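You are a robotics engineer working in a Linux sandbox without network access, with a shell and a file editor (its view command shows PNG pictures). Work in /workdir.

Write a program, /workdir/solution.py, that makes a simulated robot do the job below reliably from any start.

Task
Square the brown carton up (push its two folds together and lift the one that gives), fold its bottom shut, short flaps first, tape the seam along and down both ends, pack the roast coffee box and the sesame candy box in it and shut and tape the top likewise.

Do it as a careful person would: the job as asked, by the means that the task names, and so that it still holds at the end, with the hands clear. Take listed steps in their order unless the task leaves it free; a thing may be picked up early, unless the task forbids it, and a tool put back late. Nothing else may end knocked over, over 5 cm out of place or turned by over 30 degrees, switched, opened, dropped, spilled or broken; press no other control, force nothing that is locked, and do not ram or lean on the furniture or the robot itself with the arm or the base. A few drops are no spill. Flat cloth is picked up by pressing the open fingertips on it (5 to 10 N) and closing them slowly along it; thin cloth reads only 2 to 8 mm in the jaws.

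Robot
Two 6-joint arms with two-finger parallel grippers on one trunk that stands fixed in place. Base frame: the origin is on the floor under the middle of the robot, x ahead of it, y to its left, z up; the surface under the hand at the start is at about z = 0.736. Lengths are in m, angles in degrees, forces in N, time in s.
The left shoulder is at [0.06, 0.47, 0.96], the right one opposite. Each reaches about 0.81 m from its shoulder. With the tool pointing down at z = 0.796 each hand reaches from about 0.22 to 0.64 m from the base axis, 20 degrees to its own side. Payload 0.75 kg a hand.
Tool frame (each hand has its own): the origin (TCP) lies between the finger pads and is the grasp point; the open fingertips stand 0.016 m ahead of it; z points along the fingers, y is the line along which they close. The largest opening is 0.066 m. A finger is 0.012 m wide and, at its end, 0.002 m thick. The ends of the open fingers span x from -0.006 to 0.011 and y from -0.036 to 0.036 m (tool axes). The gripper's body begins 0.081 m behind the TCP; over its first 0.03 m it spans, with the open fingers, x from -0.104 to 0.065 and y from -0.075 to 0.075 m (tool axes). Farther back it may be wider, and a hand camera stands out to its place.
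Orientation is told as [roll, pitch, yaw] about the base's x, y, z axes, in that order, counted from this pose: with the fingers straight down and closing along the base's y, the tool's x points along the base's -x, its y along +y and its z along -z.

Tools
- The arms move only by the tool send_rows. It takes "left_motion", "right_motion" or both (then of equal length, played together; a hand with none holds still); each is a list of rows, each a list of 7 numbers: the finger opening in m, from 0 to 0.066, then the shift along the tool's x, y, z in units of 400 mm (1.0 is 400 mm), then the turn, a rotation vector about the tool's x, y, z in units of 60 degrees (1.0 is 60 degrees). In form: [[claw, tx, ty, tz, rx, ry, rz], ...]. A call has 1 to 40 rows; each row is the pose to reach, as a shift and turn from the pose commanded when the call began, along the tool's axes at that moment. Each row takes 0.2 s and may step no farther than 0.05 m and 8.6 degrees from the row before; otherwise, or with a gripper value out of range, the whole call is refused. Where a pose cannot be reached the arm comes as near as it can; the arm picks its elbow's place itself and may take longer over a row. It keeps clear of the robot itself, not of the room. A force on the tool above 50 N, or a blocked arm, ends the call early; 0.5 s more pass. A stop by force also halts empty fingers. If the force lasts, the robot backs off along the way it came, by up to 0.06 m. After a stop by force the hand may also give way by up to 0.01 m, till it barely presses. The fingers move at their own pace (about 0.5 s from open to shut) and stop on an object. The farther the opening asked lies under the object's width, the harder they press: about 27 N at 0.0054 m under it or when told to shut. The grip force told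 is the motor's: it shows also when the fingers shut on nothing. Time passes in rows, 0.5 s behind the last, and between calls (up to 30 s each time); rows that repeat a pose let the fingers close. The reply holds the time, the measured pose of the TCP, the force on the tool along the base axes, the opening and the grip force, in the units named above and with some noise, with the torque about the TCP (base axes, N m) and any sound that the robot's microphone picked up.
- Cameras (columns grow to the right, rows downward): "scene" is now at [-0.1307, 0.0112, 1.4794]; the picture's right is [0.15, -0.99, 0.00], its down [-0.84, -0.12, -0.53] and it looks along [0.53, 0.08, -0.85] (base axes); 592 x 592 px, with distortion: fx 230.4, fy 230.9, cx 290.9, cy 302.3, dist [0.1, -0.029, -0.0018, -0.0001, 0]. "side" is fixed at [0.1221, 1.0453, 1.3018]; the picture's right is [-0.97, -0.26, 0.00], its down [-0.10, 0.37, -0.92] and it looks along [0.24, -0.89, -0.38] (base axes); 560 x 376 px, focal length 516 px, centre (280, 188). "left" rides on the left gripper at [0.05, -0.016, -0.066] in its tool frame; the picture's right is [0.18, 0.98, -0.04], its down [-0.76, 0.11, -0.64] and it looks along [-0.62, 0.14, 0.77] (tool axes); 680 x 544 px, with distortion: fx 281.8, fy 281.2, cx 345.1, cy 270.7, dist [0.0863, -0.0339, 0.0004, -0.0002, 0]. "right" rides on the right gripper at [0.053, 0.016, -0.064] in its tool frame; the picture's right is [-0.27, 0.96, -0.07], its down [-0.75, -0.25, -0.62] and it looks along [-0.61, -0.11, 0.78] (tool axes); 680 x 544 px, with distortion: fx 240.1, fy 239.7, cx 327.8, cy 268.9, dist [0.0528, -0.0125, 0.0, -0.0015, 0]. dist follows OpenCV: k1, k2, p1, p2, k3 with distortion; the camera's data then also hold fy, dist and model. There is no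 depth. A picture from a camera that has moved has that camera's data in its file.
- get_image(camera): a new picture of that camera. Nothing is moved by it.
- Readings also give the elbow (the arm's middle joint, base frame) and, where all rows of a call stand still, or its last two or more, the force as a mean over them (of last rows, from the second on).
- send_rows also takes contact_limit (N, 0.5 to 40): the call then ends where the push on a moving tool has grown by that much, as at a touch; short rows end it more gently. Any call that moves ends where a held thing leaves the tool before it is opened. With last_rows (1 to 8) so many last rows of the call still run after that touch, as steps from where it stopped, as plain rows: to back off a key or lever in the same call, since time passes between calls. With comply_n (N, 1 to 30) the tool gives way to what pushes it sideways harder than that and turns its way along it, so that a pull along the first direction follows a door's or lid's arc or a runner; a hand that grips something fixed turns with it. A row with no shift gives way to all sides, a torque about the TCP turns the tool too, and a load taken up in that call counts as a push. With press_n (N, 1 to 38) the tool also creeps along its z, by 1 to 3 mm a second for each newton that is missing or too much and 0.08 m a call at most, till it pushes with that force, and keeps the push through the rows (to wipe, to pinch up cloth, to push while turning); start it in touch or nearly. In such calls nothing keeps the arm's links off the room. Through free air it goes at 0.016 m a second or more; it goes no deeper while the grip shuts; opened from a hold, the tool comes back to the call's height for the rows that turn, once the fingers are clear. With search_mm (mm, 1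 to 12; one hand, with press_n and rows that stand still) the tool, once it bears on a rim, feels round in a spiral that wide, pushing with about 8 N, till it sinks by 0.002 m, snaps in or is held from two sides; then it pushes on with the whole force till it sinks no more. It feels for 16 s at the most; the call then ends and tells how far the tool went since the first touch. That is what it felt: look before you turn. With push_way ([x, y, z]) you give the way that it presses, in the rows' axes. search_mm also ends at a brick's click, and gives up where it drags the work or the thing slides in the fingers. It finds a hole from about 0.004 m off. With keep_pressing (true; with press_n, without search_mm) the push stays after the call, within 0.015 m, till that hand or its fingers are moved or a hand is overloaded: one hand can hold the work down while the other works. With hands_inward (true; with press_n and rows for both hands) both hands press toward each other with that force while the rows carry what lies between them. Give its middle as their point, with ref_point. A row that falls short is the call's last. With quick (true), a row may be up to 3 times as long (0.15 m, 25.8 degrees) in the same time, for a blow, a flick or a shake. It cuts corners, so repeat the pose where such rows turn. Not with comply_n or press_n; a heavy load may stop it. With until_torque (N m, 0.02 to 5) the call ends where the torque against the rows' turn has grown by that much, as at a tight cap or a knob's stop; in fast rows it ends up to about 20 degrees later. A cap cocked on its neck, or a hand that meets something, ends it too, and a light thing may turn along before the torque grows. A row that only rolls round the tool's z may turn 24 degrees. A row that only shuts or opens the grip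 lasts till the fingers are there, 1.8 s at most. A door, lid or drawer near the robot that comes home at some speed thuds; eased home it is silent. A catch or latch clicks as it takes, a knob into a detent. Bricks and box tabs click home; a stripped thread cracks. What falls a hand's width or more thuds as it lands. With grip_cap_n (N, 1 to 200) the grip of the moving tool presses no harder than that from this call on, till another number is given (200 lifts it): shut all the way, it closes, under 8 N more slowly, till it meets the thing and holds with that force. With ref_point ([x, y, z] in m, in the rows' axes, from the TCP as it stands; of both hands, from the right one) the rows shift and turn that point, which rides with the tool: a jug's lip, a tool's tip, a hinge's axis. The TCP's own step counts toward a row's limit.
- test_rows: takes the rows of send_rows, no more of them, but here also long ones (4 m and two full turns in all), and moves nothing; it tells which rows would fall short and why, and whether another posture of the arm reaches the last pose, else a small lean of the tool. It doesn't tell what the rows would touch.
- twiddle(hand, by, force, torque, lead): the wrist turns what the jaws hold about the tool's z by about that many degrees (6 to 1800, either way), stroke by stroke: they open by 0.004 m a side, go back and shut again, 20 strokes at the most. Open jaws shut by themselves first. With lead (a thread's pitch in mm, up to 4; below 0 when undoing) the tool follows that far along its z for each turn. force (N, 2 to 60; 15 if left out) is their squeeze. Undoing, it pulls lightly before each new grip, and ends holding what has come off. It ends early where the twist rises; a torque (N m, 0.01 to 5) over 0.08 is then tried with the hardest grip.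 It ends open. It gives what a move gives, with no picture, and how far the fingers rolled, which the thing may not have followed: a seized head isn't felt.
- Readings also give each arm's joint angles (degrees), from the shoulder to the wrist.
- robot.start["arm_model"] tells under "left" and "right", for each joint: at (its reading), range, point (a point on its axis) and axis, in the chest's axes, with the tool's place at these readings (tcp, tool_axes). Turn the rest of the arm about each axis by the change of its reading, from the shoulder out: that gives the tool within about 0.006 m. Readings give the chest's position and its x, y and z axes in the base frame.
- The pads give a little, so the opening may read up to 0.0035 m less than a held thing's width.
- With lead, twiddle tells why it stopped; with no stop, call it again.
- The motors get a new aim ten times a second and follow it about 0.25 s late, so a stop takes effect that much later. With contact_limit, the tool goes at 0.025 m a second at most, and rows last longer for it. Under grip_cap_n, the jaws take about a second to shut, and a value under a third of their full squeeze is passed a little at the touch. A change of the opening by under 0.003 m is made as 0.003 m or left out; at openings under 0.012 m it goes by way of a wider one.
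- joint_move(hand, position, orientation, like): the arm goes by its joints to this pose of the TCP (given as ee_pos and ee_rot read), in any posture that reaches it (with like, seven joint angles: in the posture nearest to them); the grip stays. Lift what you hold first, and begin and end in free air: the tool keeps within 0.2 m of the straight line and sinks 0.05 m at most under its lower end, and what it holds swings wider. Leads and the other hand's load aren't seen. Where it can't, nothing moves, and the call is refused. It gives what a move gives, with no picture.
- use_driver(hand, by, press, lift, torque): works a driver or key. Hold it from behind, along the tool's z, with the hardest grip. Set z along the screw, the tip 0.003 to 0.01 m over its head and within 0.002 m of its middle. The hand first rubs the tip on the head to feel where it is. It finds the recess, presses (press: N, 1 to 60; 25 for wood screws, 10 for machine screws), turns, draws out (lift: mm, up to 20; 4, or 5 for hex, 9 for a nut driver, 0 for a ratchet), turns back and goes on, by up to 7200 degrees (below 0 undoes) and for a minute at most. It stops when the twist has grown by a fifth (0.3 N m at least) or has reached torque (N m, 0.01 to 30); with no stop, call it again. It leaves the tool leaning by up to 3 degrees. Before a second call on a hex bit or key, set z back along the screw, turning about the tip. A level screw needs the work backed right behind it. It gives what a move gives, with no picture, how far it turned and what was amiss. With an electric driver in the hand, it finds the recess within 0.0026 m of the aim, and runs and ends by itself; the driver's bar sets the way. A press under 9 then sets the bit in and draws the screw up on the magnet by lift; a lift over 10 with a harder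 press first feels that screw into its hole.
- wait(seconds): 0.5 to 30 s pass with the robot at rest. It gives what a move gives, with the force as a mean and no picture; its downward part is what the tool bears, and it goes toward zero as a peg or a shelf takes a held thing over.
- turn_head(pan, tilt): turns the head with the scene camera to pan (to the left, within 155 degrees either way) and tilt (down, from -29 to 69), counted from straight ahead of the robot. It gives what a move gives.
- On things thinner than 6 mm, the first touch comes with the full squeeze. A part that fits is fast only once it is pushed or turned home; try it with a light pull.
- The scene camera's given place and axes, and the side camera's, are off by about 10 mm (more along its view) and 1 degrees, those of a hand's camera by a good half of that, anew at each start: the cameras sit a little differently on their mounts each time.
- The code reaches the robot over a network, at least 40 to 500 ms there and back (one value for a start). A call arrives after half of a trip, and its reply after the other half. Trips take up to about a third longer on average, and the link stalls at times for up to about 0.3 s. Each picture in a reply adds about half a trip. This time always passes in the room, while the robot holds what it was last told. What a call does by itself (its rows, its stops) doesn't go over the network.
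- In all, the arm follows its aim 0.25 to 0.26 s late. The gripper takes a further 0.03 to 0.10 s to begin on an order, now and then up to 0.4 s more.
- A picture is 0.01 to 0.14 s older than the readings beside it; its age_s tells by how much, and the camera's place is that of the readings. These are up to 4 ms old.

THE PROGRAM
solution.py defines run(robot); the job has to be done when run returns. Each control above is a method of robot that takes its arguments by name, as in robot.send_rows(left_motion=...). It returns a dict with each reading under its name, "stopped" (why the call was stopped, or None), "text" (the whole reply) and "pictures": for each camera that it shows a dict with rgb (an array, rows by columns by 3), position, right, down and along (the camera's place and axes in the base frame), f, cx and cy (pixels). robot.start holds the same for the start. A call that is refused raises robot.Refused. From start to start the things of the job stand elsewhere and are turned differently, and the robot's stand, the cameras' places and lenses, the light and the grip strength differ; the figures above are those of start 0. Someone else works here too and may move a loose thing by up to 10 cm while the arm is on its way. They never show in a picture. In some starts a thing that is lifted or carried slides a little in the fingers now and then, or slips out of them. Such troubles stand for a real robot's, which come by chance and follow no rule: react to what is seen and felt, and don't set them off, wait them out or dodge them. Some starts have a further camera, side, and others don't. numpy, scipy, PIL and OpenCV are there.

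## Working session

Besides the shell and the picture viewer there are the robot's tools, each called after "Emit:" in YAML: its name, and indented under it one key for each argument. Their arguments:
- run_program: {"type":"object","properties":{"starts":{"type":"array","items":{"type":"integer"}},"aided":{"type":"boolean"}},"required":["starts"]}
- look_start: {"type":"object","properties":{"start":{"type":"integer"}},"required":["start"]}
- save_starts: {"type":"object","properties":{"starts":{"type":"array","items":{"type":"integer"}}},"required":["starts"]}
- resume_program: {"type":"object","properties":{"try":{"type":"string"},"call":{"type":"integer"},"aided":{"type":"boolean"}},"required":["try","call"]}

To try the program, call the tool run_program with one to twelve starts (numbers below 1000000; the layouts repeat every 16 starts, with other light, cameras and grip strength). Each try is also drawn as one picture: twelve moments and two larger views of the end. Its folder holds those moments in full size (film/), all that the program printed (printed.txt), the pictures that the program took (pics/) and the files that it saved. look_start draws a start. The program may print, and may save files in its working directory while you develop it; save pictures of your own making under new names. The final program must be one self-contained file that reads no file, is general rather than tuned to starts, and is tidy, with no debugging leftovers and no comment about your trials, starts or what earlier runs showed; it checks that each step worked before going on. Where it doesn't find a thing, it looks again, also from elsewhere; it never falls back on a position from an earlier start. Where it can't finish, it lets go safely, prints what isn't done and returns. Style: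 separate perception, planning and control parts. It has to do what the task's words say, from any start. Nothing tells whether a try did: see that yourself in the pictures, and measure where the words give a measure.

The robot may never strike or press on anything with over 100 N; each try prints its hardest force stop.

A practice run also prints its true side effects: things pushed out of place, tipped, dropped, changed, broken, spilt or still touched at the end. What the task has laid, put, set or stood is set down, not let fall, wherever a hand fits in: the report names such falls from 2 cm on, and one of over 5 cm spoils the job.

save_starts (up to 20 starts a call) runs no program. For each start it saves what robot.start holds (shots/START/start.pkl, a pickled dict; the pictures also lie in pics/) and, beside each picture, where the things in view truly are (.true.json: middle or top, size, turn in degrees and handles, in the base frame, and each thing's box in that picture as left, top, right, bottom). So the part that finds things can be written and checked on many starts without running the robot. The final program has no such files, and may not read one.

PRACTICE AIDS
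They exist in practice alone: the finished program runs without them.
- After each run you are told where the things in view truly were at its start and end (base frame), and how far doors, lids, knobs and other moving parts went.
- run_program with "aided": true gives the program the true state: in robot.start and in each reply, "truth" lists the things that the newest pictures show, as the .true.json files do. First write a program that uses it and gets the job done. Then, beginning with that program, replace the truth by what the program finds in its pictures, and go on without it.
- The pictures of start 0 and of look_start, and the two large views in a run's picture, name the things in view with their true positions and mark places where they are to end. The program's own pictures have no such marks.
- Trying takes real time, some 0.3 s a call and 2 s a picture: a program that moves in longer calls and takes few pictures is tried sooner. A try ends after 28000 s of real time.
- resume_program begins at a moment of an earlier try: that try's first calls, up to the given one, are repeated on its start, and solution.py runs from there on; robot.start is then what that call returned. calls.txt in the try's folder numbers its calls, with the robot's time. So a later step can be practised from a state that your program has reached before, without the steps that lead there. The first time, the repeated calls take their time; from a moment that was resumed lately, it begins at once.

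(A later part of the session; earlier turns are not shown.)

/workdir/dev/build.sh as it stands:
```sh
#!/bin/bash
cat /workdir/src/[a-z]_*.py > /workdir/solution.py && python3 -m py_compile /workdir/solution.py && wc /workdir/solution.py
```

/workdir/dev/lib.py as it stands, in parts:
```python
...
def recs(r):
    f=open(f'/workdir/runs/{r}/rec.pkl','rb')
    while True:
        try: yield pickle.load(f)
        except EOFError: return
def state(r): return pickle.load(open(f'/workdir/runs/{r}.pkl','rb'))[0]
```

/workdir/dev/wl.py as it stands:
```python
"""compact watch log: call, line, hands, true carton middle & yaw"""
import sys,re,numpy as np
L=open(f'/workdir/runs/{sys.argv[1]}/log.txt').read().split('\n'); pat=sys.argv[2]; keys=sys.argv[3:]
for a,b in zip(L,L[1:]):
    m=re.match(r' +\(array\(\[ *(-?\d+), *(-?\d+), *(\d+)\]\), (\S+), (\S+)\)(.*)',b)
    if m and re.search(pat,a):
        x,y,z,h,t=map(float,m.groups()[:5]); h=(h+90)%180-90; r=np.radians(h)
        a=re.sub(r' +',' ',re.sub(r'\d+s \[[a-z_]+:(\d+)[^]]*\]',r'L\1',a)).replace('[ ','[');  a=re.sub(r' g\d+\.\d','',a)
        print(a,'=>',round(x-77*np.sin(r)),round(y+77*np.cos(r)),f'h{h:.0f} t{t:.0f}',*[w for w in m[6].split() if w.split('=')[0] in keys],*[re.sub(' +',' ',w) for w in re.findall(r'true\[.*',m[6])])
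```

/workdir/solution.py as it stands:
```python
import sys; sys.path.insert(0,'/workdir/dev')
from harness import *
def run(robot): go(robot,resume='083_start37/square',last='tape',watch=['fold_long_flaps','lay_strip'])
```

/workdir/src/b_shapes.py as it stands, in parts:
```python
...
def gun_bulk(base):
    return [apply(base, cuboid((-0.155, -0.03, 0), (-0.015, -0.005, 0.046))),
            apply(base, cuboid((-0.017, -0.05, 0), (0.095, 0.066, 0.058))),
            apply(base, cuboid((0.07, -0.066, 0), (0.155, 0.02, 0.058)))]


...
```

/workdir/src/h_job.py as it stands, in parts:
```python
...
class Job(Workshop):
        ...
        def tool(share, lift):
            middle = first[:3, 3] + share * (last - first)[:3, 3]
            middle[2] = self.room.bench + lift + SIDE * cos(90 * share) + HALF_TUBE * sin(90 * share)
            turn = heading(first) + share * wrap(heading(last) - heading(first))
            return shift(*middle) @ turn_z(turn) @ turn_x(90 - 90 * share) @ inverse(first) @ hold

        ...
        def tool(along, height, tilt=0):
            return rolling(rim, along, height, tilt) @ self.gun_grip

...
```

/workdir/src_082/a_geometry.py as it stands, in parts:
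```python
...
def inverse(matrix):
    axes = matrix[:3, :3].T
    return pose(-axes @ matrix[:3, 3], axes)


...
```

```bash
cd /workdir && cat src/e_planning.py && cat dev/harness.py && cat dev/ed.py
```

```text
# ----------------------------------------------------------------------------
# Planning: ways for the arms
# ----------------------------------------------------------------------------

OPEN, ROW_TIME = 0.066, 0.2
PARKED = np.array([-15.0, -15.0, 95.0, 0.0, 90.0, 0.0])


def padded(items, length):
    return items + items[-1:] * (length - len(items))


def steps_between(a, b, stride, turn):
    return max(1, int(np.ceil(max(norm((b - a)[:3, 3]) / stride, norm(rotation_between(a, b)) / turn) - 1e-6)))


def rows_between(model, start, end):
    """Into how many rows a straight line between joint angles has to be cut."""
    count = int(np.abs(end - start).max() / 14) + 1
    while True:
        tools = [model.tool(q) for q in np.linspace(start, end, count + 1)]
        if all(steps_between(a, b, 0.045, 8.2) == 1 for a, b in zip(tools, tools[1:])):
            return count
        count += 1 + count // 8


def follow(model, q, poses, counts=None):
    """The joint angles, from q on, along straight lines through the poses; None if they are out of reach."""
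    path = []
    for leg, (a, b) in enumerate(zip(poses, poses[1:])):
        count = counts[leg] if counts else steps_between(a, b, 0.03, 10)
        for step in range(1, count + 1):
            q = model.solve(blend(a, b, step / count), q)
            if q is None:
                return None
            path.append(q)
    return path


def best_path(model, poses, near):
    """The joint angles through the poses that keep best off the joints' ends; None if there are none."""
    paths = [follow(model, q, poses[:1] + poses) for q in model.postures(poses[0])]
    return max(filter(None, paths), default=None,
               key=lambda path: min(25, *map(model.margin, path)) - 0.03 * np.abs(path[0] - near).max())


def cuboid_distances(points, cuboids):
    """Each point's signed distance from the nearest of some cuboids."""
    vertices = np.array(cuboids)
    edges = vertices[:, [4, 2, 1]] - vertices[:, :1]
    beyond = np.abs(np.einsum("pcj,cij->pci", points[:, None] - vertices.mean(axis=1), unit(edges))) - norm(edges) / 2
    return (norm(beyond.clip(min=0)) + beyond.max(axis=2).clip(max=0)).min(axis=1)


def sphere_distances(points, spheres):
    return (norm(points[:, None] - spheres[:, :3]) - spheres[:, 3]).min(axis=1)


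def elbow_room(model, q):
    """How far the hand keeps from its own upper arm and from the column that the arm stands on."""
    spheres = arm_spheres(model.links(q), OPEN)
    hand, column = spheres[:HAND_SPHERES], [(*model.shoulder - depth * Z, 0.075) for depth in (0, 0.06, 0.12)]
    return (sphere_distances(hand[:, :3], np.r_[spheres[-4:], column]) - hand[:, 3]).min()


def filling_spheres(cuboids, tool):
    """Spheres, in the tool's frame, that stand for cuboids."""
    spheres = []
    for vertices in cuboids:
        edges = vertices[[4, 2, 1]] - vertices[0]
        counts = np.ceil(norm(edges) / 0.05).astype(int)
        shares = (np.array(list(np.ndindex(*counts))) + 0.5) / counts
        spheres += [np.r_[point, norm(norm(edges) / counts) / 2.4] for point in apply(inverse(tool), vertices[0] + shares @ edges)]
    return np.array(spheres)


class Room:
    """What stands still: the bench, foreign things on it, the robot's deck and whatever is beside the robot."""

    STEEP, TALL, DEPTH, HALF_WIDTH = 0.1, 0.28, 0.77, 0.82
    DECK = cuboid((-0.3, -0.62, 0.7), (DECK_EDGE, 0.62, DECK_TOP))

    def __init__(self, bench, inside, clear):
        self.bench, self.inside, self.clear = bench, inside, clear

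    def clearances(self, spheres, cuboids=(), others=None):
        """How far each sphere is from the room, from the cuboids and from other spheres."""
        points, height = spheres[:, :3], spheres[:, 2] - self.bench
        foreign = Plan.at(self.clear, points[:, :2].clip(Plan.GRID[:, 0, 0], Plan.GRID[:, -2, -2]))
        distances = [height, self.DEPTH - points[:, 0], self.HALF_WIDTH - np.abs(points[:, 1]),
                     np.maximum(foreign + 0.5 * (height - self.STEEP).clip(min=0), height - self.TALL),
                     cuboid_distances(points, [self.DECK, *cuboids])]
        if others is not None:
            distances.append(sphere_distances(points, others))
        return np.min(distances, axis=0) - spheres[:, 3]


class Router:
    """Finds ways between two sets of joint angles; near either end a way may be as tight as that end is."""

    LEVERS = np.array([1, 1, 1, 0.5, 0.5, 0.35])
    LOW, HIGH = np.array([(-60, -60, 15, -172, -100, -172), (110, 65, 165, 172, 120, 172)])
    MARGIN = 0.035

    def __init__(self, spheres_at, clearances, allowed, start, goal):
        self.spheres_at, self.clearances, self.allowed = spheres_at, clearances, allowed
        self.start, self.goal = start, goal
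        self.ends = [(spheres[:, :3], clearances(spheres)) for spheres in map(spheres_at, (start, goal))]

    def free(self, q):
        spheres = self.spheres_at(q)
        needed = np.min([gaps + 0.15 * norm(spheres[:, :3] - points) for points, gaps in self.ends], axis=0)
        return self.allowed(q) and np.all(self.clearances(spheres) > np.minimum(needed - 0.004, self.MARGIN))

    def line(self, a, b):
        return np.linspace(a, b, int(np.abs((b - a) * self.LEVERS).max() / 2.5) + 2)[1:]

    def grow(self, tree, target):
        """Adds a branch that goes from the nearest one as far as it can toward the target."""
        branch = tree[np.argmin(norm((np.array([branch[-1] for branch in tree]) - target) * self.LEVERS))]
        reached = list(takewhile(self.free, self.line(branch[-1], target)))
        if reached:
            branch = branch + reached[-1:]
            tree.append(branch)
        return branch

    def shortened(self, route):
        points = route[:1] + [q for a, b in zip(route, route[1:]) for q in np.linspace(a, b, 4)[1:]]
        short, here = [], 0
        while here < len(points) - 1:
            here = next((there for there in range(len(points) - 1, here + 1, -1)
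                         if all(map(self.free, self.line(points[here], points[there])))), here + 1)
            short.append(points[here])
        return short

    def route(self):
        """The joint angles to pass, the goal's last; None if there is no way."""
        if all(map(self.free, self.line(self.start, self.goal))):
            return [self.goal]
        random, trees = np.random.default_rng(0), ([[self.start]], [[self.goal]])
        for count, scale in enumerate(np.linspace(0.5, 1.5, 2500)):
            between = self.start + random.beta(0.5, 0.5) * (self.goal - self.start)
            target = between + scale * random.normal((0, -18, -8, 0, 0, 0), (15, 12, 15, 20, 20, 20))
            way = -1 if count % 2 else 1
            one, other = trees[::way]
            branch = self.grow(one, target.clip(self.LOW, self.HIGH))
            outward, homeward = (branch, self.grow(other, branch[-1]))[::way]
            if np.allclose(outward[-1], homeward[-1]):
                return self.shortened(outward + homeward[-2::-1])
        return None


def facing(model, eye, target, up):
    """The tool pose that puts the hand's camera at eye, with the target in the clear above the fingers."""
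    return frame(eye, target - eye, x=up) @ inverse(frame(model.mount[:3, 3], (-0.3, 0, 1), x=X))


def viewpoints(model, target, distances, is_free, count):
    """Joint angles, chosen at random, from which the hand's camera sees the target."""
    random, found = np.random.default_rng(0), []
    homeward = atan2(*(model.shoulder - target)[1::-1])
    for _ in range(60 * count):
        eye = apply(shift(*target) @ turn_z(random.uniform(0, 360)) @ turn_y(random.uniform(5, 58)), Z * random.uniform(*distances))
        up = turn_z(homeward + random.uniform(-110, 110))[:3, 0] - 0.3 * Z
        found += [q for q in model.postures(facing(model, eye, target, up))
                  if model.margin(q) > 8 and q[2] > 25 and abs(q[3]) < 115 and abs(q[4]) > 8
                  and elbow_room(model, q) > 0.04 and is_free(q)]
        if len(found) >= count:
            break
    return found


def telling_views(model, candidates, target, count):
    """The views that tell most about where the fingertips are when they work at the bench's middle."""
    def slopes(quantity):
        errors = np.diag(Calibration.ARM) / 100
        return np.array([quantity(model.corrected(np.eye(4), e[:6], e[6:])) - quantity(model) for e in errors]) * 100

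    def image(camera):
        local = apply(inverse(camera), target + cuboid((-0.12, -0.12, 0), (0.12, 0.12, 0))[::2])
        return (local[:, :2] / local[:, 2:]).ravel() / 0.003

    side = np.sign(model.shoulder[1])
    working = [model.nearest(frame((0.37, 0, 0.85), z, x=-X), PARKED) for z in ((0, -side, -2), (1, -side, -2), (0, -side, 0))]
    tips = slopes(lambda m: np.concatenate([m.tool(q)[:3, 3] for q in working]))
    gains = [(lambda s: s @ s.T)(slopes(lambda m: image(m.camera(q)))) for q in candidates]
    known, chosen = np.eye(len(Calibration.ARM)), []
    for _ in range(min(count, len(candidates))):
        best = min(set(range(len(gains))) - set(chosen), key=lambda i: np.trace(tips.T @ np.linalg.solve(known + gains[i], tips)))
        known, chosen = known + gains[best], chosen + [best]
    tour = [PARKED]
    while chosen:
        chosen.sort(key=lambda i: np.abs(candidates[i] - tour[-1]).sum())
        tour.append(candidates[chosen.pop(0)])
    return tour[1:]
"""dev harness: runs Job steps with logging, pickles state at step boundaries"""
from lib import *
import lib,os,re,traceback
K=int(re.search(r'start(\d+)',os.getcwd()).group(1)) if 'start' in os.getcwd() else 0
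G=dict(n=0,A=None,truth={},t=0,seen=0,reply=None); LOG=None
def log(*a,show=False):
    s=' '.join(str(x) for x in a); LOG.write(s+'\n'); LOG.flush()
    if show: print(s)
def where():
    return '<'.join(f'{f.name}:{f.lineno}' for f in [f for f in traceback.extract_stack() if '_job' in f.filename and f.name not in('<lambda>','attempt')][::-1][:3])
class Proxy:
    def __init__(s,robot): s.r=robot; s.start=robot.start; s.Refused=robot.Refused
    def __getattr__(s,name):
        def f(**k):
            try: r=getattr(s.r,name)(**k)
            except s.r.Refused as e: G['n']+=REFUSED_COUNTS; log('REFUSED',name,where(),e,show=True); raise
            G['n']+=1; G['t']=r.get('time_s',G['t'])
            if name=='get_image':
                if k['camera']=='scene': G['truth']={}
                G['truth'].update({t['name']:t for t in r.get('truth') or []})
            else: G['reply']=r
            if r.get('stopped') or 'out of reach' in r['text']: log('STOP',G['n'],where(),' '.join(l for l in r['text'].split('\n') if not re.match('time_s|chest|head|(left|right)_(ee|ft|gr|el|fi|jo)|.*joints allow|stops so far',l))[:200],show=True); log('   q',r.get('left_joint angles'),r.get('right_joint angles'))
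            if r.get('heard'): log('  heard',G['n'],r['heard'])
            return r
        return f
REFUSED_COUNTS=0
def mine(p): return apply(G['A'],p) if G['A'] is not None else np.array(p)
def align(base):
    T=G['truth']; t=T.get('brown carton')
    if not t: return
    c=np.array(t['centre'])-0.002*Z; yaw=t['yaw']; w=T.get('brown carton back wall')
    if w: d=np.array(w['pivot'])-c; yaw=atan2(d[1],d[0])
    G['A']=base@inverse(placed((*c,yaw))); log('align',(base[:3,3]-c)*1e3,round(heading(G['A']),2))
def mm(v): return np.round(np.asarray(v)*1e3).astype(int)
def angles(): return ' '.join(''.join(w[0] for w in n.split()[2:])+f"={t['now']:.0f}" for n,t in sorted(G['truth'].items()) if 'now' in t)
def true_roller():
    J=G['J']; t=G['truth'].get('red tape gun')
    if not t or J.gun_grip is None: return ''
    r=J.right.pose@inverse(J.gun_grip); a,b=apply(r,(0,0,.029)),apply(r,(-.094,-.017,.029)); A,B=mine(t['centre']),mine(t['handles'][0])
    R=Rotation.align_vectors([A-B],[a-b])[0].as_matrix()
    return 'true'+str(mm(apply(inverse(J.carton.rim),A+R@(apply(r,ROLLER)-a))))
def compare(J,kind,r,a):
    T=G['truth']; dy=heading(G['A']) if G['A'] is not None else 0
    if kind=='see_flat':
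        t=T.get('brown carton'); return [flat_shape(r)],f'{r[:3,3]} {heading(r):.1f}'+(f" err {mm(r[:3,3]+.002*Z-mine(t['centre']))} {wrap(heading(r)-t['yaw']-dy):.1f}" if t else '')
    if kind=='see_box':
        t=T.get(r.name); return [r.shape()],f'{r.name[:6]} {r.base[:3,3]} {heading(r.base):.0f}'+(f" err {mm(r.base[:3,3]+r.size[2]/2*Z-mine(t['centre']))} {wrap(heading(r.base)-t['yaw']-dy,180):.1f} size {mm(r.size-t['size'])}" if t else '')
    if kind in('see_gun','see_held_gun'):
        if kind=='see_held_gun': r=J.right.pose@inverse(J.gun_grip)
        t=T.get('red tape gun'); s=f'{r[:3,3]} {heading(r):.0f}' if kind=='see_gun' else f'in hand {mm((J.gun_grip-GUN_GRIP)[:3,3])} {rotation_between(GUN_GRIP,J.gun_grip).round(1)}'
        return [gun_shape(r)],s+(f" err {mm(apply(r,(0,0,.029))-mine(t['centre']))} handle {mm(apply(r,(-.094,-.017,.029))-mine(t['handles'][0]))}" if t else '')
    S=r.shape(); C=np.array([s.mean(0) for s in S]); E=[]
    for n,t in T.items():
        if n.startswith('brown') and 'centre' in t and (n.endswith('wall') or n=='brown carton'): d=C[::3]-mine(t['centre']); E.append(str(mm(d[norm(d).argmin()])))
    return [S],f'{r.middle[:3,3]} h{heading(r.middle):.1f} tilt{acos(abs(r.middle[2,2])):.0f} c{r.corner:.0f} {np.round(r.upper).astype(int)} err {"".join(E)} | {angles()}'
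def hook():
    lib.print=lambda *a:log(G['n'],*[str(x)[:90] for x in a],show=True)
    look=Sight.look
    def look2(s,*a): G['views']=v=look(s,*a); return v
    Sight.look=look2
    def wrap_see(cls,kind):
        f=getattr(cls,kind)
        def g(J,*a,**k):
            LAST.clear(); t0=time.process_time(); r=None
            try: r=f(J,*a,**k); shapes,s=compare(J,kind,r,a); return r
            except Failure as e:
                shapes,s=compare(J,kind,a[0],a) if kind=='see_carton' else ([],''); s=f'FAILED ({e}) guess '+s; raise
            finally:
                if 's' in locals():
                    log(f"{G['n']} {kind} [{where()}] {s} sup {[round(x.support,2) for x in LAST]} {time.process_time()-t0:.1f}s",show=SHOW)
                    sheet([draw(v,shapes,3 if i==0 else 1,60) for i,v in enumerate(G['views'])],len(G['views']),520,460,f"v{G['n']:03d}_{kind[4:]}.png")
                    pickle.dump(dict(views=[slim(v) for v in G['views']],things=J.things(dict(see_box=a and a[0],see_gun='tape gun',see_held_gun='tape gun').get(kind,'carton')),args=[x for x in a if not isinstance(x,Arm)],k=k,bench=J.room.bench,room=J.room,truth=G['truth'],A=G['A'],result=r,tools=[x.pose for x in J.rig.arms]),open(f"v{G['n']:03d}_{kind[4:]}.pkl",'wb'))
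        setattr(cls,kind,g)
    for kind in('see_flat','see_carton','see_box','see_gun','see_held_gun'): wrap_see(Job if kind in Job.__dict__ else Workshop,kind)
    bs=lib.box_share
    def bs2(v,c,n): pickle.dump((slim(v),c),open(f"in{G['n']}.pkl",'wb')); log('share',n,[round(float(bs(v,c,m)),3) for m in BOX_SIZES]); return float(bs(v,c,n))
    lib.box_share=bs2
    play=Rig.play
    def play2(R,tracks,**o):
        try: play(R,tracks,**o)
        finally:
            r=G['reply']
            with open('rec.pkl','ab') as fh:
                for a in tracks: pickle.dump(dict(n=G['n'],where=where(),arm=a.name,aim=a.aim_q,order=a.order_q,q=a.q,way=a.way,push=a.push,bias=a.bias,w=a.cargo.weight,grav=a.told.weight_torques(a.q),J=a.told.jacobian(a.q),F=np.r_[r[a.name+'_ft_force'],r[a.name+'_ft_torque']],stop=r['stopped'],track=np.array([p[0] for p in tracks[a]]),R=a.told.tool(a.q)[:3,:3],mid=a.cargo.middle,nose=a.cargo.nose),fh)
            log(f"  {G['n']} {G['t']:.0f}s [{where()}]",' | '.join(f"{a.name[0]} {mm(a.pose[:3,3])} lag{mm(a.lag)} F{np.round(r[a.name+'_ft_force']).astype(int)} g{a.gap*1e3:.1f}"+(f" nose{mm(apply(inverse(G['J'].carton.rim)@a.pose,a.cargo.nose))}" if a.cargo.weight>3 else '') for a in tracks))
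        if any(w in where() for w in WATCH): R.picture('scene'); t=G['truth'].get('brown carton'); log('     ',t and (mm(mine(t['centre'])),t['yaw'],t['tilt']),angles(),true_roller())
    Rig.play=play2
    init=View.__init__
    def init2(v,p,c,w=None): v.src=(p,w); init(v,p,c,w)
    View.__init__=init2
def slim(v): return (v.src,v.camera,np.packbits(v.hidden))
def fat(s):
    v=View(s[0][0],s[1],s[0][1]); v.hidden=np.unpackbits(s[2])[:v.hidden.size].reshape(v.hidden.shape); return v
SHOW=False; WATCH=[]
def go(robot,resume=None,last=None,watch=(),show=False,extra=None):
    global LOG,SHOW
    LOG=open('log.txt','w'); SHOW=show; WATCH[:]=watch; hook(); P=Proxy(robot); done=None
    if resume:
        J,g,done=pickle.load(open(f'/workdir/runs/{resume}.pkl','rb')); G.update(g); J.rig.robot=P
        log('resumed dq',[np.abs(np.delete(robot.start[a.name+'_joint angles'],2)-a.q).max() for a in J.rig.arms] if 'left_ee_pos' in robot.start else '',show=True)
    else:
        J=Job(P); G['truth']={t['name']:t for t in robot.start.get('truth') or []}
    G['J']=J; steps=dev_steps(J); names=[n for n,_ in steps]
    for n,f in steps[names.index(done)+1 if done else 0:] if last!=done or not done else []:
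        log('==',n)
        try: f()
        except Exception as e:
            log('FAIL',n,repr(e),G['n'],traceback.format_exc() if not isinstance(e,Failure) else [f.lineno for f in traceback.extract_tb(e.__traceback__) if '_job' in f.filename],show=True); return
        if G['A'] is None: align(J.flat)
        J.rig.wait(0.5); J.rig.robot=None; pickle.dump((J,{k:G[k] for k in('n','A','t')},n),open(f'{n}.pkl','wb')); J.rig.robot=P
        log(f"done {n}: call {G['n']} t={G['t']:.0f}"); pass
        if n==last: break
    print('reached',n if 'n' in locals() else '',G['n'],G['t'])
    if extra: extra(J)
import glob
def sub(a,b,n=1):
    fs=[f for f in sorted(glob.glob('/workdir/src/[a-z]_*.py')) if a in open(f).read()]; c=sum(open(f).read().count(a) for f in fs)
    assert c and (n==0 or c==n),(c,a)
    for f in fs: s=open(f).read(); open(f,'w').write(s.replace(a,b))
def func(name,text):
    """replace a whole def/class by name"""
    import re
    hits=[]
    for f in sorted(glob.glob('/workdir/src/[a-z]_*.py')):
        L=open(f).read().split('\n')
        hits+=[(f,i) for i,l in enumerate(L) if re.match(r'\s*(def|class) '+name+r'\b',l) and len(l)-len(l.lstrip())<=4]
    assert len(hits)==1,(name,hits)
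    f,i=hits[0]; L=open(f).read().split('\n'); ind=len(L[i])-len(L[i].lstrip()); j=i+1
    while j<len(L) and (not L[j].strip() or len(L[j])-len(L[j].lstrip())>ind): j+=1
    if text:
        while not L[j-1].strip(): j-=1
    open(f,'w').write('\n'.join(L[:i]+(text.strip('\n').split('\n') if text else [])+L[j:]))
```

```bash
cd /workdir && cp -r src src_085 && bash dev/build.sh
```

```text
  2368  12878 112192 /workdir/solution.py
```

Emit:
run_program:
  starts: [15]
  aided: true

```text
start 15: the program ran to its end; ended at 898 s after 561 calls; force stops 0; side effects: none; picture: runs/086_start15/film.png
truly, at the start (base frame, m): brown carton middle [0.38, -0.028, 0.747], turned -83.0 degrees; roast coffee box middle [0.384, 0.143, 0.776], turned -139.0 degrees; brown carton inside top [0.335, -0.034, 0.824], turned -83.0 degrees; sesame candy box middle [0.259, 0.225, 0.766], turned 88.0 degrees; brown carton front bottom flap middle [0.292, -0.039, 0.747], turned to 0.0 degrees (shut 90.0, open 0.0); brown carton left bottom flap middle [0.291, -0.004, 0.753], turned to 0.0 degrees (shut 90.0, open 0.0); brown carton left wall middle [0.376, 0.007, 0.753], turned to 2.0 degrees (shut 90.0, open 0.0); brown carton back wall middle [0.398, -0.177, 0.756], turned to 178.0 degrees (shut 90.0, open 0.0); brown carton back bottom flap middle [0.309, -0.188, 0.756], turned to 0.0 degrees (shut 90.0, open 0.0); brown carton front top flap middle [0.468, -0.018, 0.747], turned to 0.0 degrees (shut 90.0, open 0.0); brown carton left top flap middle [0.46, 0.017, 0.753], turned to 0.0 degrees (shut 90.0, open 0.0); brown carton back top flap middle [0.486, -0.167, 0.756], turned to 0.0 degrees (shut 90.0, open 0.0); red tape gun middle [0.509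, -0.432, 0.774], turned 60.0 degrees; carton leaflet middle [0.768, -0.03, 0.878], turned -80.0 degrees
truly, at the end (base frame, m): brown carton middle [0.363, -0.133, 0.798], turned 154.0 degrees; roast coffee box middle [0.336, -0.031, 0.783], turned 71.0 degrees; brown carton inside top [0.397, -0.064, 0.753], turned 154.0 degrees; sesame candy box middle [0.411, -0.066, 0.771], turned 64.0 degrees; red tape gun middle [0.517, -0.434, 0.774], turned 59.0 degrees
truly, parts that move: brown carton front bottom flap turns from 90 (shut) to 0 (open) degrees: 0 at the start, -82.7 to 90.3 on the way, 90 at the end; brown carton left bottom flap turns from 90 (shut) to 0 (open) degrees: 0 at the start, -5.1 to 108.6 on the way, 89.7 at the end; brown carton left wall turns from 90 (shut) to 0 (open) degrees: 2 at the start, 2 to 135 on the way, 88.8 at the end; brown carton back wall turns from 90 (shut) to 0 (open) degrees: 178 at the start, 45 to 178 on the way, 91.2 at the end; brown carton back bottom flap turns from 90 (shut) to 0 (open) degrees: 0 at the start, -24.4 to 90.5 on the way, 90 at the end; brown carton front top flap turns from 90 (shut) to 0 (open) degrees: 0 at the start, -82.5 to 90.3 on the way, 90.3 at the end; brown carton left top flap turns from 90 (shut) to 0 (open) degrees: 0 at the start, -0.8 to 104.3 on the way, 90 at the end; brown carton back top flap turns from 90 (shut) to 0 (open) degrees: 0 at the start, -25.1 to 90.6 on the way, 90.3 at the end
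The carton is packed, shut and taped.
```

View /workdir/runs/086_start15/film.png

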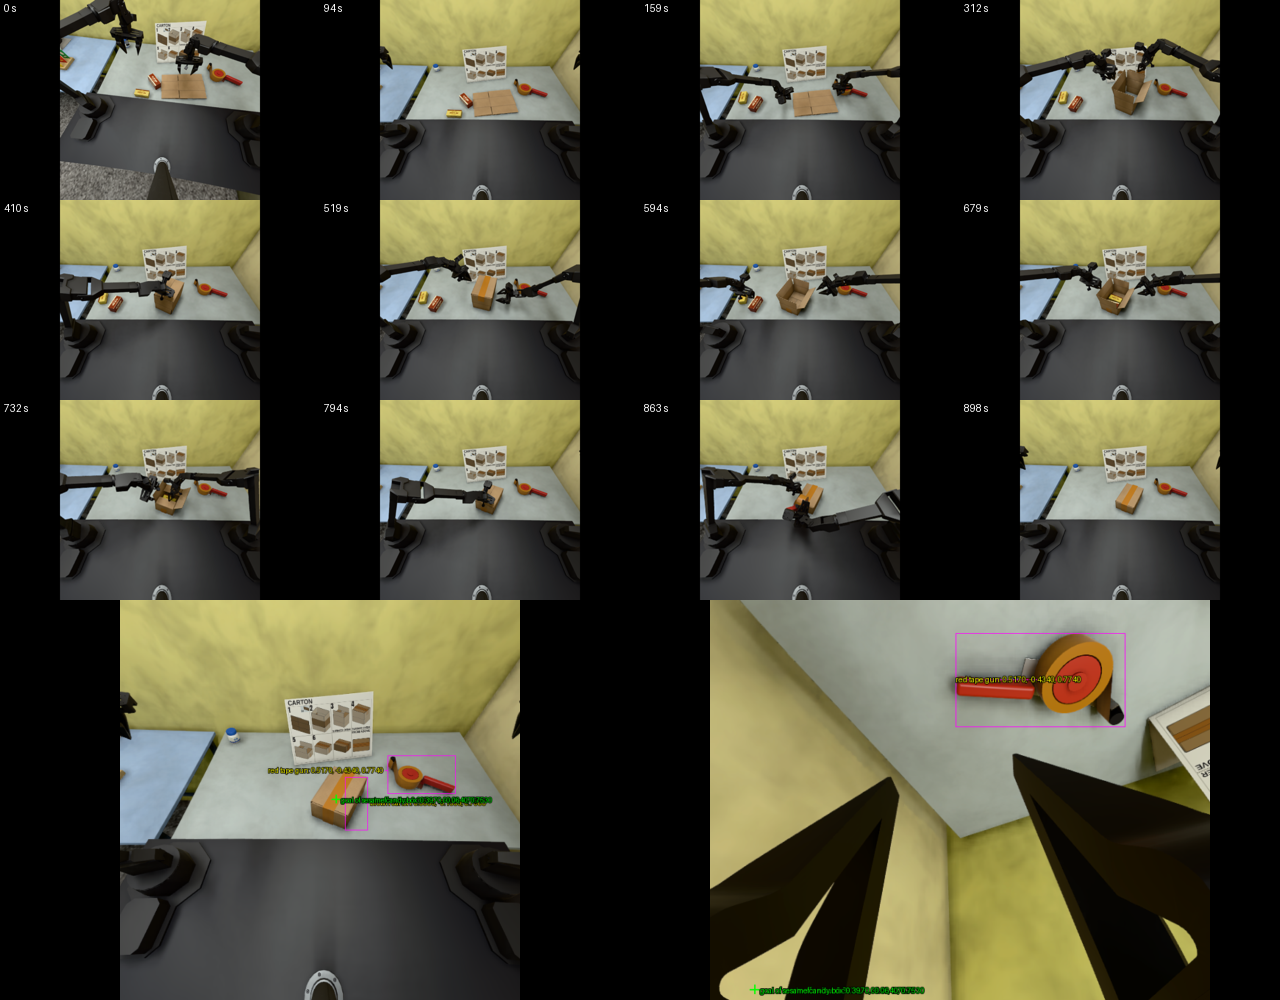

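```bash
cd /workdir; python3 dev/wl.py 085_start37 'fold_long_flaps' bbf fbf | cut -c1-210 | tail -42
```

```text
 253 L392 l [312 79 1018] lag[-1 0 -2] F[-2 5 -2] => 388 -63 h-27 t90 bbf=-12 fbf=-47
 255 L392 l [339 57 988] lag[0 1 -1] F[-2 4 0] => 388 -63 h-27 t90 bbf=-12 fbf=-47
 257 L380 l [341 58 989] lag[-1 1 -2] F[-2 4 0] => 389 -64 h-27 t90 bbf=-10 fbf=-47
 259 L472 l [311 -2 960] lag[-2 -1 -3] F[-1 7 1] => 391 -65 h-26 t90 bbf=56 fbf=-47
 261 L474 l [311 -4 960] lag[-5 -3 -10] F[1 -4 3] => 392 -66 h-25 t90 bbf=50 fbf=-47
 263 L474 l [307 -14 953] lag[-3 0 -8] F[1 -4 4] => 392 -66 h-25 t90 bbf=65 fbf=-47
 265 L474 l [304 -17 943] lag[-2 -1 -4] F[2 -4 4] => 393 -66 h-25 t90 bbf=84 fbf=-47
 267 L474 l [299 -18 944] lag[4 3 -8] F[0 -2 7] => 392 -67 h-24 t90 bbf=91 fbf=-47
 269 L474 l [302 -15 947] lag[2 2 -9] F[0 -2 6] => 392 -67 h-24 t90 bbf=91 fbf=-47
 271 L476 l [303 -14 946] lag[2 2 -8] F[0 1 10] => 392 -67 h-24 t90 bbf=91 fbf=-47
 273 L478 r [368 -137 1023] lag[1 1 3] F[1 2 -2] => 394 -67 h-24 t90 bbf=90 fbf=-47
 275 L479 l [328 0 942] lag[2 0 -2] F[-2 3 4] => 405 -65 h-26 t90 bbf=90 fbf=-47
 277 L480 l [329 1 941] lag[0 -1 -1] F[1 -3 25] => 405 -64 h-26 t90 bbf=90 fbf=-47
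 281 L121 r [331 -234 962] lag[1 2 2] F[1 -1 1] => 405 -64 h-26 t90 bbf=90 fbf=-47
 283 L486 r [351 -192 966] lag[0 1 -1] F[-3 -3 1] => 405 -64 h-26 t90 bbf=90 fbf=-46
 285 L486 r [364 -171 979] lag[-2 2 2] F[-4 -4 -1] => 406 -62 h-25 t90 bbf=90 fbf=-22
 287 L486 r [370 -150 984] lag[1 -1 1] F[-3 -7 -1] => 411 -57 h-23 t90 bbf=90 fbf=-6
 289 L486 r [381 -132 983] lag[-1 -1 -2] F[-4 -6 1] => 412 -56 h-22 t90 bbf=90 fbf=12
 291 L486 r [391 -115 978] lag[-2 0 -3] F[-4 -6 2] => 415 -55 h-22 t90 bbf=90 fbf=30
 293 L486 r [397 -102 970] lag[-2 -2 -6] F[-3 -4 4] => 414 -54 h-21 t90 bbf=90 fbf=49
 295 L486 r [400 -94 957] lag[-2 -4 -9] F[0 -1 8] => 414 -55 h-22 t90 bbf=90 fbf=68
 297 L486 r [389 -100 937] lag[6 -4 0] F[2 4 11] => 403 -65 h-26 t90 bbf=90 fbf=90
 299 L488 r [389 -100 937] lag[6 -4 0] F[1 4 11] => 403 -66 h-26 t90 bbf=90 fbf=90
 301 L489 l [330 -2 943] lag[-1 2 -3] F[1 0 1] => 406 -68 h-27 t90 bbf=89 fbf=90
 303 L490 l [337 -4 952] lag[5 2 1] F[-5 4 2] => 407 -68 h-27 t90 bbf=80 fbf=90
 305 L491 l [347 -32 951] lag[-4 -5 2] F[-3 8 2] => 416 -75 h-41 t90 bbf=81 fbf=90
 307 L492 l [347 -33 942] lag[-4 -4 -1] F[-1 2 8] => 417 -75 h-41 t90 bbf=90 fbf=90
 309 L493 l [346 -35 942] lag[-4 -2 -1] F[3 -4 30] | r [399 -104 943] lag[-4 0 -6] F[-2 -1 -2] => 416 -79 h-42 t90 bbf=90 fbf=90
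 311 L494 r [373 -174 1029] lag[1 -1 1] F[0 0 -3] => 416 -79 h-42 t90 bbf=90 fbf=90
 313 L121 r [355 -550 1119] lag[2 -2 0] F[-1 1 -3] => 416 -79 h-42 t90 bbf=90 fbf=90
```

```bash
cd /workdir && grep -n "STOP\|FAIL\|Trying\|held_gun\|heard.*thud\|^done" runs/083_start46/log.txt | cut -c1-220 | tail -22; echo; grep -n "STOP\|FAIL\|Trying\|held_gun\|heard.*thud\|see_gun" runs/083_start45/log.txt | cut -c1-220 | tail -28; grep -n "def find_held_gun" -A22 src/c_vision.py; grep -n "def box_share" -A22 src/c_vision.py
```

```text
24:done cal: call 60 t=100
29:done places: call 67 t=108
46:done room1: call 86 t=136
63:done room: call 105 t=164
98:done open: call 146 t=224
114:done stand: call 163 t=254
127:done square: call 180 t=294
207:done fold: call 270 t=434
218:285 see_held_gun [bring_gun:553<tape:648] in hand [0 1 4] [-0.9 -0.7 -0.3] err [0 2 0] handle [1 0 1] sup [0.74] 0.3s
267:STOP 322 swing:121<travel:127<return_gun:570 heard: thud stopped in row 40 (right hand): the held thing left the tool; the commanded pose is now the measured one
269:  heard 322 thud
271:323 Trying again, because stopped in row 40 (right hand): the held thing left the tool; the co
283:338 Trying again, because the tape gun is out of reach
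288:FAIL tape Failure('the tape gun is out of reach') 343 [761, 647, 537, 20]

26:64 see_gun [choose_places:176] [ 0.457 -0.428  0.747] 43 err [ 2  2 -1] handle [ 3  1 -1] sup [0.97] 0.4s
38:77 Trying again, because the fingers missed the roast coffee box
223:288 see_gun [lift_gun:534<tape:647] [ 0.457 -0.428  0.747] 43 err [ 2  2 -1] handle [ 3  1 -1] sup [0.96] 0.4s
225:292 see_gun [grip_gun:509<lift_gun:540<tape:647] [ 0.455 -0.43   0.747] 43 err [ 0 -1 -1] handle [ 0  0 -1] sup [0.94] 0.5s
232:301 see_held_gun [bring_gun:553<tape:648] in hand [-2 -1  2] [ 1.6 -1.6 -0.5] err [ 4  3 -2] handle [ 4  2 -2] sup [0.69] 0.3s
445:532 see_gun [lift_gun:534<tape:647] [ 0.46  -0.432  0.747] 44 err [ 2  2 -1] handle [ 2  1 -1] sup [0.97] 0.4s
447:536 see_gun [grip_gun:509<lift_gun:540<tape:647] [ 0.458 -0.434  0.747] 43 err [ 0 -1 -1] handle [-1  0 -1] sup [0.94] 0.5s
454:545 see_held_gun [bring_gun:553<tape:648] in hand [-3 -1  3] [ 1.6 -5.2 -0.9] err [ 3  2 -3] handle [ 4  3 -2] sup [0.75] 0.3s
501:STOP 580 swing:121<travel:127<return_gun:570 stopped in row 39 (right hand): the held thing left the tool; the commanded pose is now the measured one
504:581 Trying again, because stopped in row 39 (right hand): the held thing left the tool; the co
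515:596 see_gun [lift_gun:534<tape:647] [ 0.498 -0.429  0.747] 57 err [ 2  2 -1] handle [ 3  2 -1] sup [0.94] 0.3s
517:600 see_gun [grip_gun:509<lift_gun:540<tape:647] [ 0.495 -0.431  0.747] 56 err [-1  0 -1] handle [ 0  0 -1] sup [0.94] 0.5s
524:609 see_held_gun [bring_gun:553<tape:648] in hand [ 1 -1 30] [ 0.1  0.6 -1. ] err [ 3  2 -2] handle [ 5  4 -2] sup [0.16, 0.77] 0.5s
571:STOP 643 swing:121<travel:127<return_gun:570 stopped in row 34 (right hand): the held thing left the tool; the commanded pose is now the measured one
574:644 Trying again, because stopped in row 34 (right hand): the held thing left the tool; the co
585:659 see_gun [lift_gun:534<tape:647] [ 0.496 -0.395  0.747] 90 err [ 1  3 -1] handle [ 3  3 -1] sup [1.0] 0.4s
587:663 see_gun [grip_gun:509<lift_gun:540<tape:647] [ 0.494 -0.398  0.747] 89 err [-1  0 -1] handle [ 0  0 -1] sup [0.91] 0.6s
594:672 see_held_gun [bring_gun:553<tape:648] in hand [-4 -1  3] [ 1.9 -3.  -0.9] err [ 3  3 -2] handle [ 4  3 -2] sup [0.72] 0.3s
652:721 see_gun [tidy_up:737] [ 0.502 -0.393  0.747] 91 err [ 2  3 -1] handle [ 4  2 -1] sup [0.99] 0.4s
330:def find_held_gun(views, guess):
331-    """The base of the gun in the hand, where it may have slid and swung between the fingers, or None."""
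332-    def base(change):
333-        return guess @ about_hold(twist(change))
334-
335-    def shape(change):
336-        return gun_shape(base(change))[:2]
337-
338-    views = [view.reds() for view in views]
339-    result = fit(views, shape, np.zeros(6), (0.005, 0.001, 0.002, 0.7, 5, 0.7), 4)
340-    if not result.good:
341-        start = settle(views, shape, np.zeros(6), (0.008, 0, 0.004, 0, 6, 0))
342-        result = max(result, fit(views, shape, start, (0.008, 0.001, 0.004, 1, 6, 1), 4), key=lambda result: result.support)
343-    return base(result.values) if result.support > 0.4 else None
344-
345-
346-def taped_share(view, points):
347-    """The share of these points, as far as they show the carton, at which it bears tape."""
348-    pixels = view.project(points)
349-    warmth = sample(view.warmth, pixels)[sample(view.warm.astype(np.uint8), pixels) > 0.9]
350-    return (warmth > 1.0).mean() if len(warmth) else 0.0
351-
352-
381:def box_share(view, carton, name):
382-    """The share of the carton's inside that shows a box's own colour."""
383-    inside = view.silhouette([apply(carton.middle, cuboid((-0.1, -0.06, -0.02), (0.1, 0.06, 0)))]) & ~view.hidden
384-    return (box_colour(view, name) * inside > 0.5).sum() / max(inside.sum(), 1)
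385-
386-
387-def disc(radius):
388-    cells = 2 * int(radius / Plan.CELL) + 1
389-    return cv2.getStructuringElement(cv2.MORPH_ELLIPSE, (cells, cells))
390-
391-
392-def distance_from(mask):
393-    """Each place's distance from a part of the plan, negative within it."""
394-    outside, inside = (cv2.distanceTransform(part.astype(np.uint8), cv2.DIST_L2, 5) for part in (~mask, mask))
395-    return (outside - inside) * Plan.CELL
396-
397-
398-def survey_bench(view, bench, things):
399-    """Two plans: how far each place is inside the bench's edge, and how far from things foreign to the job."""
400-    plan = Plan(view, bench)
401-    shade = np.log(cv2.GaussianBlur(view.rgb, (0, 0), 1.2) + 0.02)
402-    contrast = cv2.morphologyEx(shade, cv2.MORPH_GRADIENT, np.ones((3, 3), np.uint8)).max(axis=2)
403-    plain = (np.ptp(shade, axis=2) < 0.14) & (shade[..., 1] > -0.55) & (contrast < 0.06) & (view.hidden == 0)
```

```bash
cd /workdir/dev && python3 - <<'EOF'
from lib import *
np.set_printoptions(precision=3,suppress=True,linewidth=150)
for run,st in (('083_start46','fold'),('083_start45','fold2')):
    J=state(f'{run}/{st}')
    J=J[0] if isinstance(J,tuple) else J
    m=J.right.model
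    for r in recs(run):
        if 'return_gun:570' in r['where'] and r['arm']=='right':
            print(run,r['n'],(r['stop'] or '')[:20]); print(r['track'][::2].round(0)); 
            if r['stop']:
                g=m.tool(r['q'])@inverse(GUN_GRIP); V=np.vstack(gun_bulk(g))
                print('  q',r['q'].round(0),'tool',m.tool(r['q'])[:3,3],'z',m.tool(r['q'])[:3,2],'gun',g[:3,3],'up',g[:3,2],'low',V[:,2].min()-J.room.bench,'xmax',V[:,0].max(),'ymin',V[:,1].min())
EOF
grep -n "GUN_HOLD =\|GUN_MIDDLE\|GUN_WEIGHT\|ROLLER =" ../src/b_shapes.py; grep -n "def gun_shape" -A22 ../src/b_shapes.py
```

```text
083_start46 323 
[[ 83.  -2.  83. -59.  66.  34.]
 [ 49. -15.  95.   9.  65.  30.]
 [-14.   4. 125.  98.  40.  22.]
 [-33.  13. 145. 132.  27.  21.]]
083_start45 335 
[[ 78.  -2.  73. -45.  86.  43.]
 [ 35.  -0.  79.  16.  61.  54.]
 [ -2.  -1. 110.  52.  52.  46.]
 [-14.  17. 131.  74.  43.  45.]
 [-21.  17. 134.  81.  42.  46.]]
083_start45 581 
[[ 79.   3.  82. -46.  79.  48.]
 [ 35.   3.  82.  16.  62.  58.]
 [-20.  10. 121.  73.  46.  26.]
 [-16.  17. 130.  75.  47.  41.]
 [-23.  19. 133.  85.  45.  41.]]
083_start45 644 
[[ 77.  -1.  95. -58.  62.  50.]
 [ 29.   3.  81.   6.  63.  68.]
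 [-13.  13. 107.  47.  52.  52.]
 [-11.  18. 114.  49.  52.  62.]
 [-19.  21. 115.  58.  51.  62.]]
083_start45 707 
[[ 77.   6.  86. -57.  66.  46.]
 [ 38.   3.  83.  -5.  72.  54.]
 [  6.  17.  75.  18.  79.  54.]
 [-17.  38.  89.  44.  75.  54.]
 [-15.  39.  90.  45.  75.  54.]]
19:GUN_HOLD, GUN_MIDDLE, GUN_WEIGHT = np.array([-0.044, -0.017, 0.022]), np.array([0.005, 0, 0.027]), 4.1
121:def gun_shape(base):
122-    """The coloured parts of the tape gun, which lies on its side: handle, hub, roll, roller and the tape between."""
123-    handle = np.vstack([cuboid((-0.154, -0.0277, 0.012) + bevel, (-0.023, -0.0063, 0.0466) - bevel)
124-                        for bevel in 0.0035 * (1 - np.eye(3))])
125-    roll, roller = cylinder(ROLL, ROLL_RADIUS, TAPE_WIDTH), cylinder(ROLLER, ROLLER_RADIUS, TAPE_WIDTH, 12)
126-    hub = cylinder(ROLL + 0.025 * Z, HUB_RADIUS, 0.001)
127-    return [apply(base, part) for part in (handle, hub, roll, roller, np.r_[roller[[7, 19]], roll[[1, 25]]])]
128-
129-
130-def about_hold(change):
131-    """A change of the gun's pose, made about the place where its handle is held."""
132-    return shift(*GUN_HOLD) @ change @ shift(*-GUN_HOLD)
133-
134-
135-def gun_bulk(base):
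136-    return [apply(base, cuboid((-0.155, -0.03, 0), (-0.015, -0.005, 0.046))),
137-            apply(base, cuboid((-0.017, -0.05, 0), (0.095, 0.066, 0.058))),
138-            apply(base, cuboid((0.07, -0.066, 0), (0.155, 0.02, 0.058)))]
139-
140-
141-def arm_spheres(links, gap):
142-    """Spheres (x, y, z, radius) that enclose an arm; the hand's come first."""
143-    shoulder, elbow, wrist, _, tool = links
```

```bash
cd /workdir/dev && python3 - <<'EOF'
from lib import *
np.set_printoptions(precision=3,suppress=True,linewidth=170)
for run,st in (('083_start46','fold'),('083_start45','fold2')):
    J=state(f'{run}/{st}')
    J=J[0] if isinstance(J,tuple) else J
    m=J.right.model
    for r in recs(run):
        if 'return_gun:570' in r['where'] and r['arm']=='right' and r['n'] in (323,581,644):
                g=m.tool(r['q'])@inverse(GUN_GRIP); V=np.vstack(gun_bulk(g))
                print(r['n'],'q',r['q'].round(0),'tool',m.tool(r['q'])[:3,3],'z',m.tool(r['q'])[:3,2],'gun',g[:3,3],'up',g[:3,2],'low',(V[:,2].min()-J.room.bench).round(3),'xmax',V[:,0].max().round(3),'ymin',V[:,1].min().round(3))
EOF
grep -n "lay_strip:6[23]\|return_gun" ../runs/083_start45/log.txt | grep " r \[" | cut -c1-170 | sed -n '1,200p' | awk '{print}' | grep -n "return_gun\|lay_strip:63" | cut -c1-175 | head -24; grep -o "g2[0-9]\.[0-9]" ../runs/083_start46/log.txt | tr '\n' ' '
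```

```text
323 q [-21.   7. 133. 111.  35.  22.] tool [ 0.494 -0.515  0.912] z [ 0.806  0.265 -0.529] gun [ 0.529 -0.48   0.897] up [-0.363  0.139  0.921] low 0.127 xmax 0.685 ymin -0.59
581 q [-16.  18. 130.  78.  47.  42.] tool [ 0.441 -0.436  0.834] z [ 0.432  0.586 -0.685] gun [ 0.453 -0.389  0.815] up [-0.074 -0.049  0.996] low 0.056 xmax 0.595 ymin -0.536
644 q [-15.  20. 114.  54.  52.  63.] tool [ 0.485 -0.451  0.859] z [ 0.32   0.554 -0.768] gun [ 0.491 -0.406  0.835] up [-0.015  0.052  0.999] low 0.081 xmax 0.621 ymin -0.557
5:275:  332 524s [lay_strip:631<tape:649] r [ 146   22 1131] lag[ 0 -1 -2] F[ 1  1 -8] g21.8 nose[-160  -39   42]
6:278:  335 536s [swing:121<travel:127<return_gun:570] r [ 432 -476  819] lag[1 2 2] F[ 1  0 -2] g21.8 nose[ 324 -186  -99]
7:279:  336 538s [return_gun:571<tape:650] r [ 433 -477  784] lag[0 2 2] F[-3  1  0] g21.8 nose[ 324 -186 -134]
8:280:  337 539s [return_gun:571<tape:650] r [ 435 -477  774] lag[-2  3 -3] F[-5  1  1] g21.8 nose[ 327 -186 -143]
9:281:  338 540s [release_gun:522<return_gun:572<tape:650] r [ 435 -477  771] lag[-2  3  0] F[-1  1  2] g21.8
10:282:  339 541s [release_gun:523<return_gun:572<tape:650] r [ 434 -477  771] lag[-1  2  0] F[-3  0  1] g50.0
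11:283:  340 543s [release_gun:524<return_gun:572<tape:650] r [ 436 -477  852] lag[-2  3 -1] F[-2  0 -4] g50.0
16:498:  577 907s [lay_strip:631<tape:649] r [ 143   20 1055] lag[-1 -1 -1] F[ 0  1 -8] g21.8 nose[-160  -39   40]
17:503:  581 921s [swing:121<travel:127<return_gun:570] r [ 441 -436  834] lag[0 0 0] F[ 0  1 -1] g0.0 nose[ 270 -137   -9]
22:568:  640 1018s [lay_strip:631<tape:649] r [ 134   -6 1052] lag[-1 -1  1] F[ 1  0 -7] g21.8 nose[-160  -39   39]
23:573:  644 1031s [swing:121<travel:127<return_gun:570] r [ 485 -451  859] lag[0 0 0] F[-1  1  0] g0.0 nose[ 294 -128  -16]
28:638:  704 1128s [lay_strip:631<tape:649] r [ 144   18 1057] lag[ 0 -1 -2] F[ 0  2 -7] g21.8 nose[-162  -38   41]
29:641:  707 1140s [swing:121<travel:127<return_gun:570] r [ 512 -443  818] lag[ 0 -2  4] F[ 1 -1 -3] g21.8 nose[ 227 -107  -25]
30:642:  708 1141s [return_gun:571<tape:650] r [ 514 -444  786] lag[-2 -1  1] F[-3  0 -1] g21.8 nose[ 228 -107  -57]
31:643:  709 1142s [return_gun:571<tape:650] r [ 513 -443  774] lag[-1 -2 -2] F[-5  2  1] g21.8 nose[ 226 -107  -69]
32:644:  710 1143s [release_gun:522<return_gun:572<tape:650] r [ 514 -443  773] lag[-2 -3 -1] F[-6  2  1] g21.8
33:645:  711 1145s [release_gun:523<return_gun:572<tape:650] r [ 513 -443  772] lag[-1 -3  0] F[-2  1  0] g50.0
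34:646:  712 1147s [release_gun:524<return_gun:572<tape:650] r [ 515 -444  854] lag[-4 -2 -2] F[-1 -1 -3] g50.0
g29.5 g29.5 g20.4 g24.6 g29.4 g29.4 g29.1 g21.8 g21.8 g21.8 g21.8 g21.8 g21.8 g22.0 g21.8 g21.8 g21.8 g21.8 g21.8 g21.8 g21.8 g21.8 g21.8 g21.8 g21.8 g21.8 g21.8 g21.8 g22.0 g22.0 g22.0 g22.0 g22.0 g22.0 g21.8 g22.0 g22.0 g22.0 g22.0 
```

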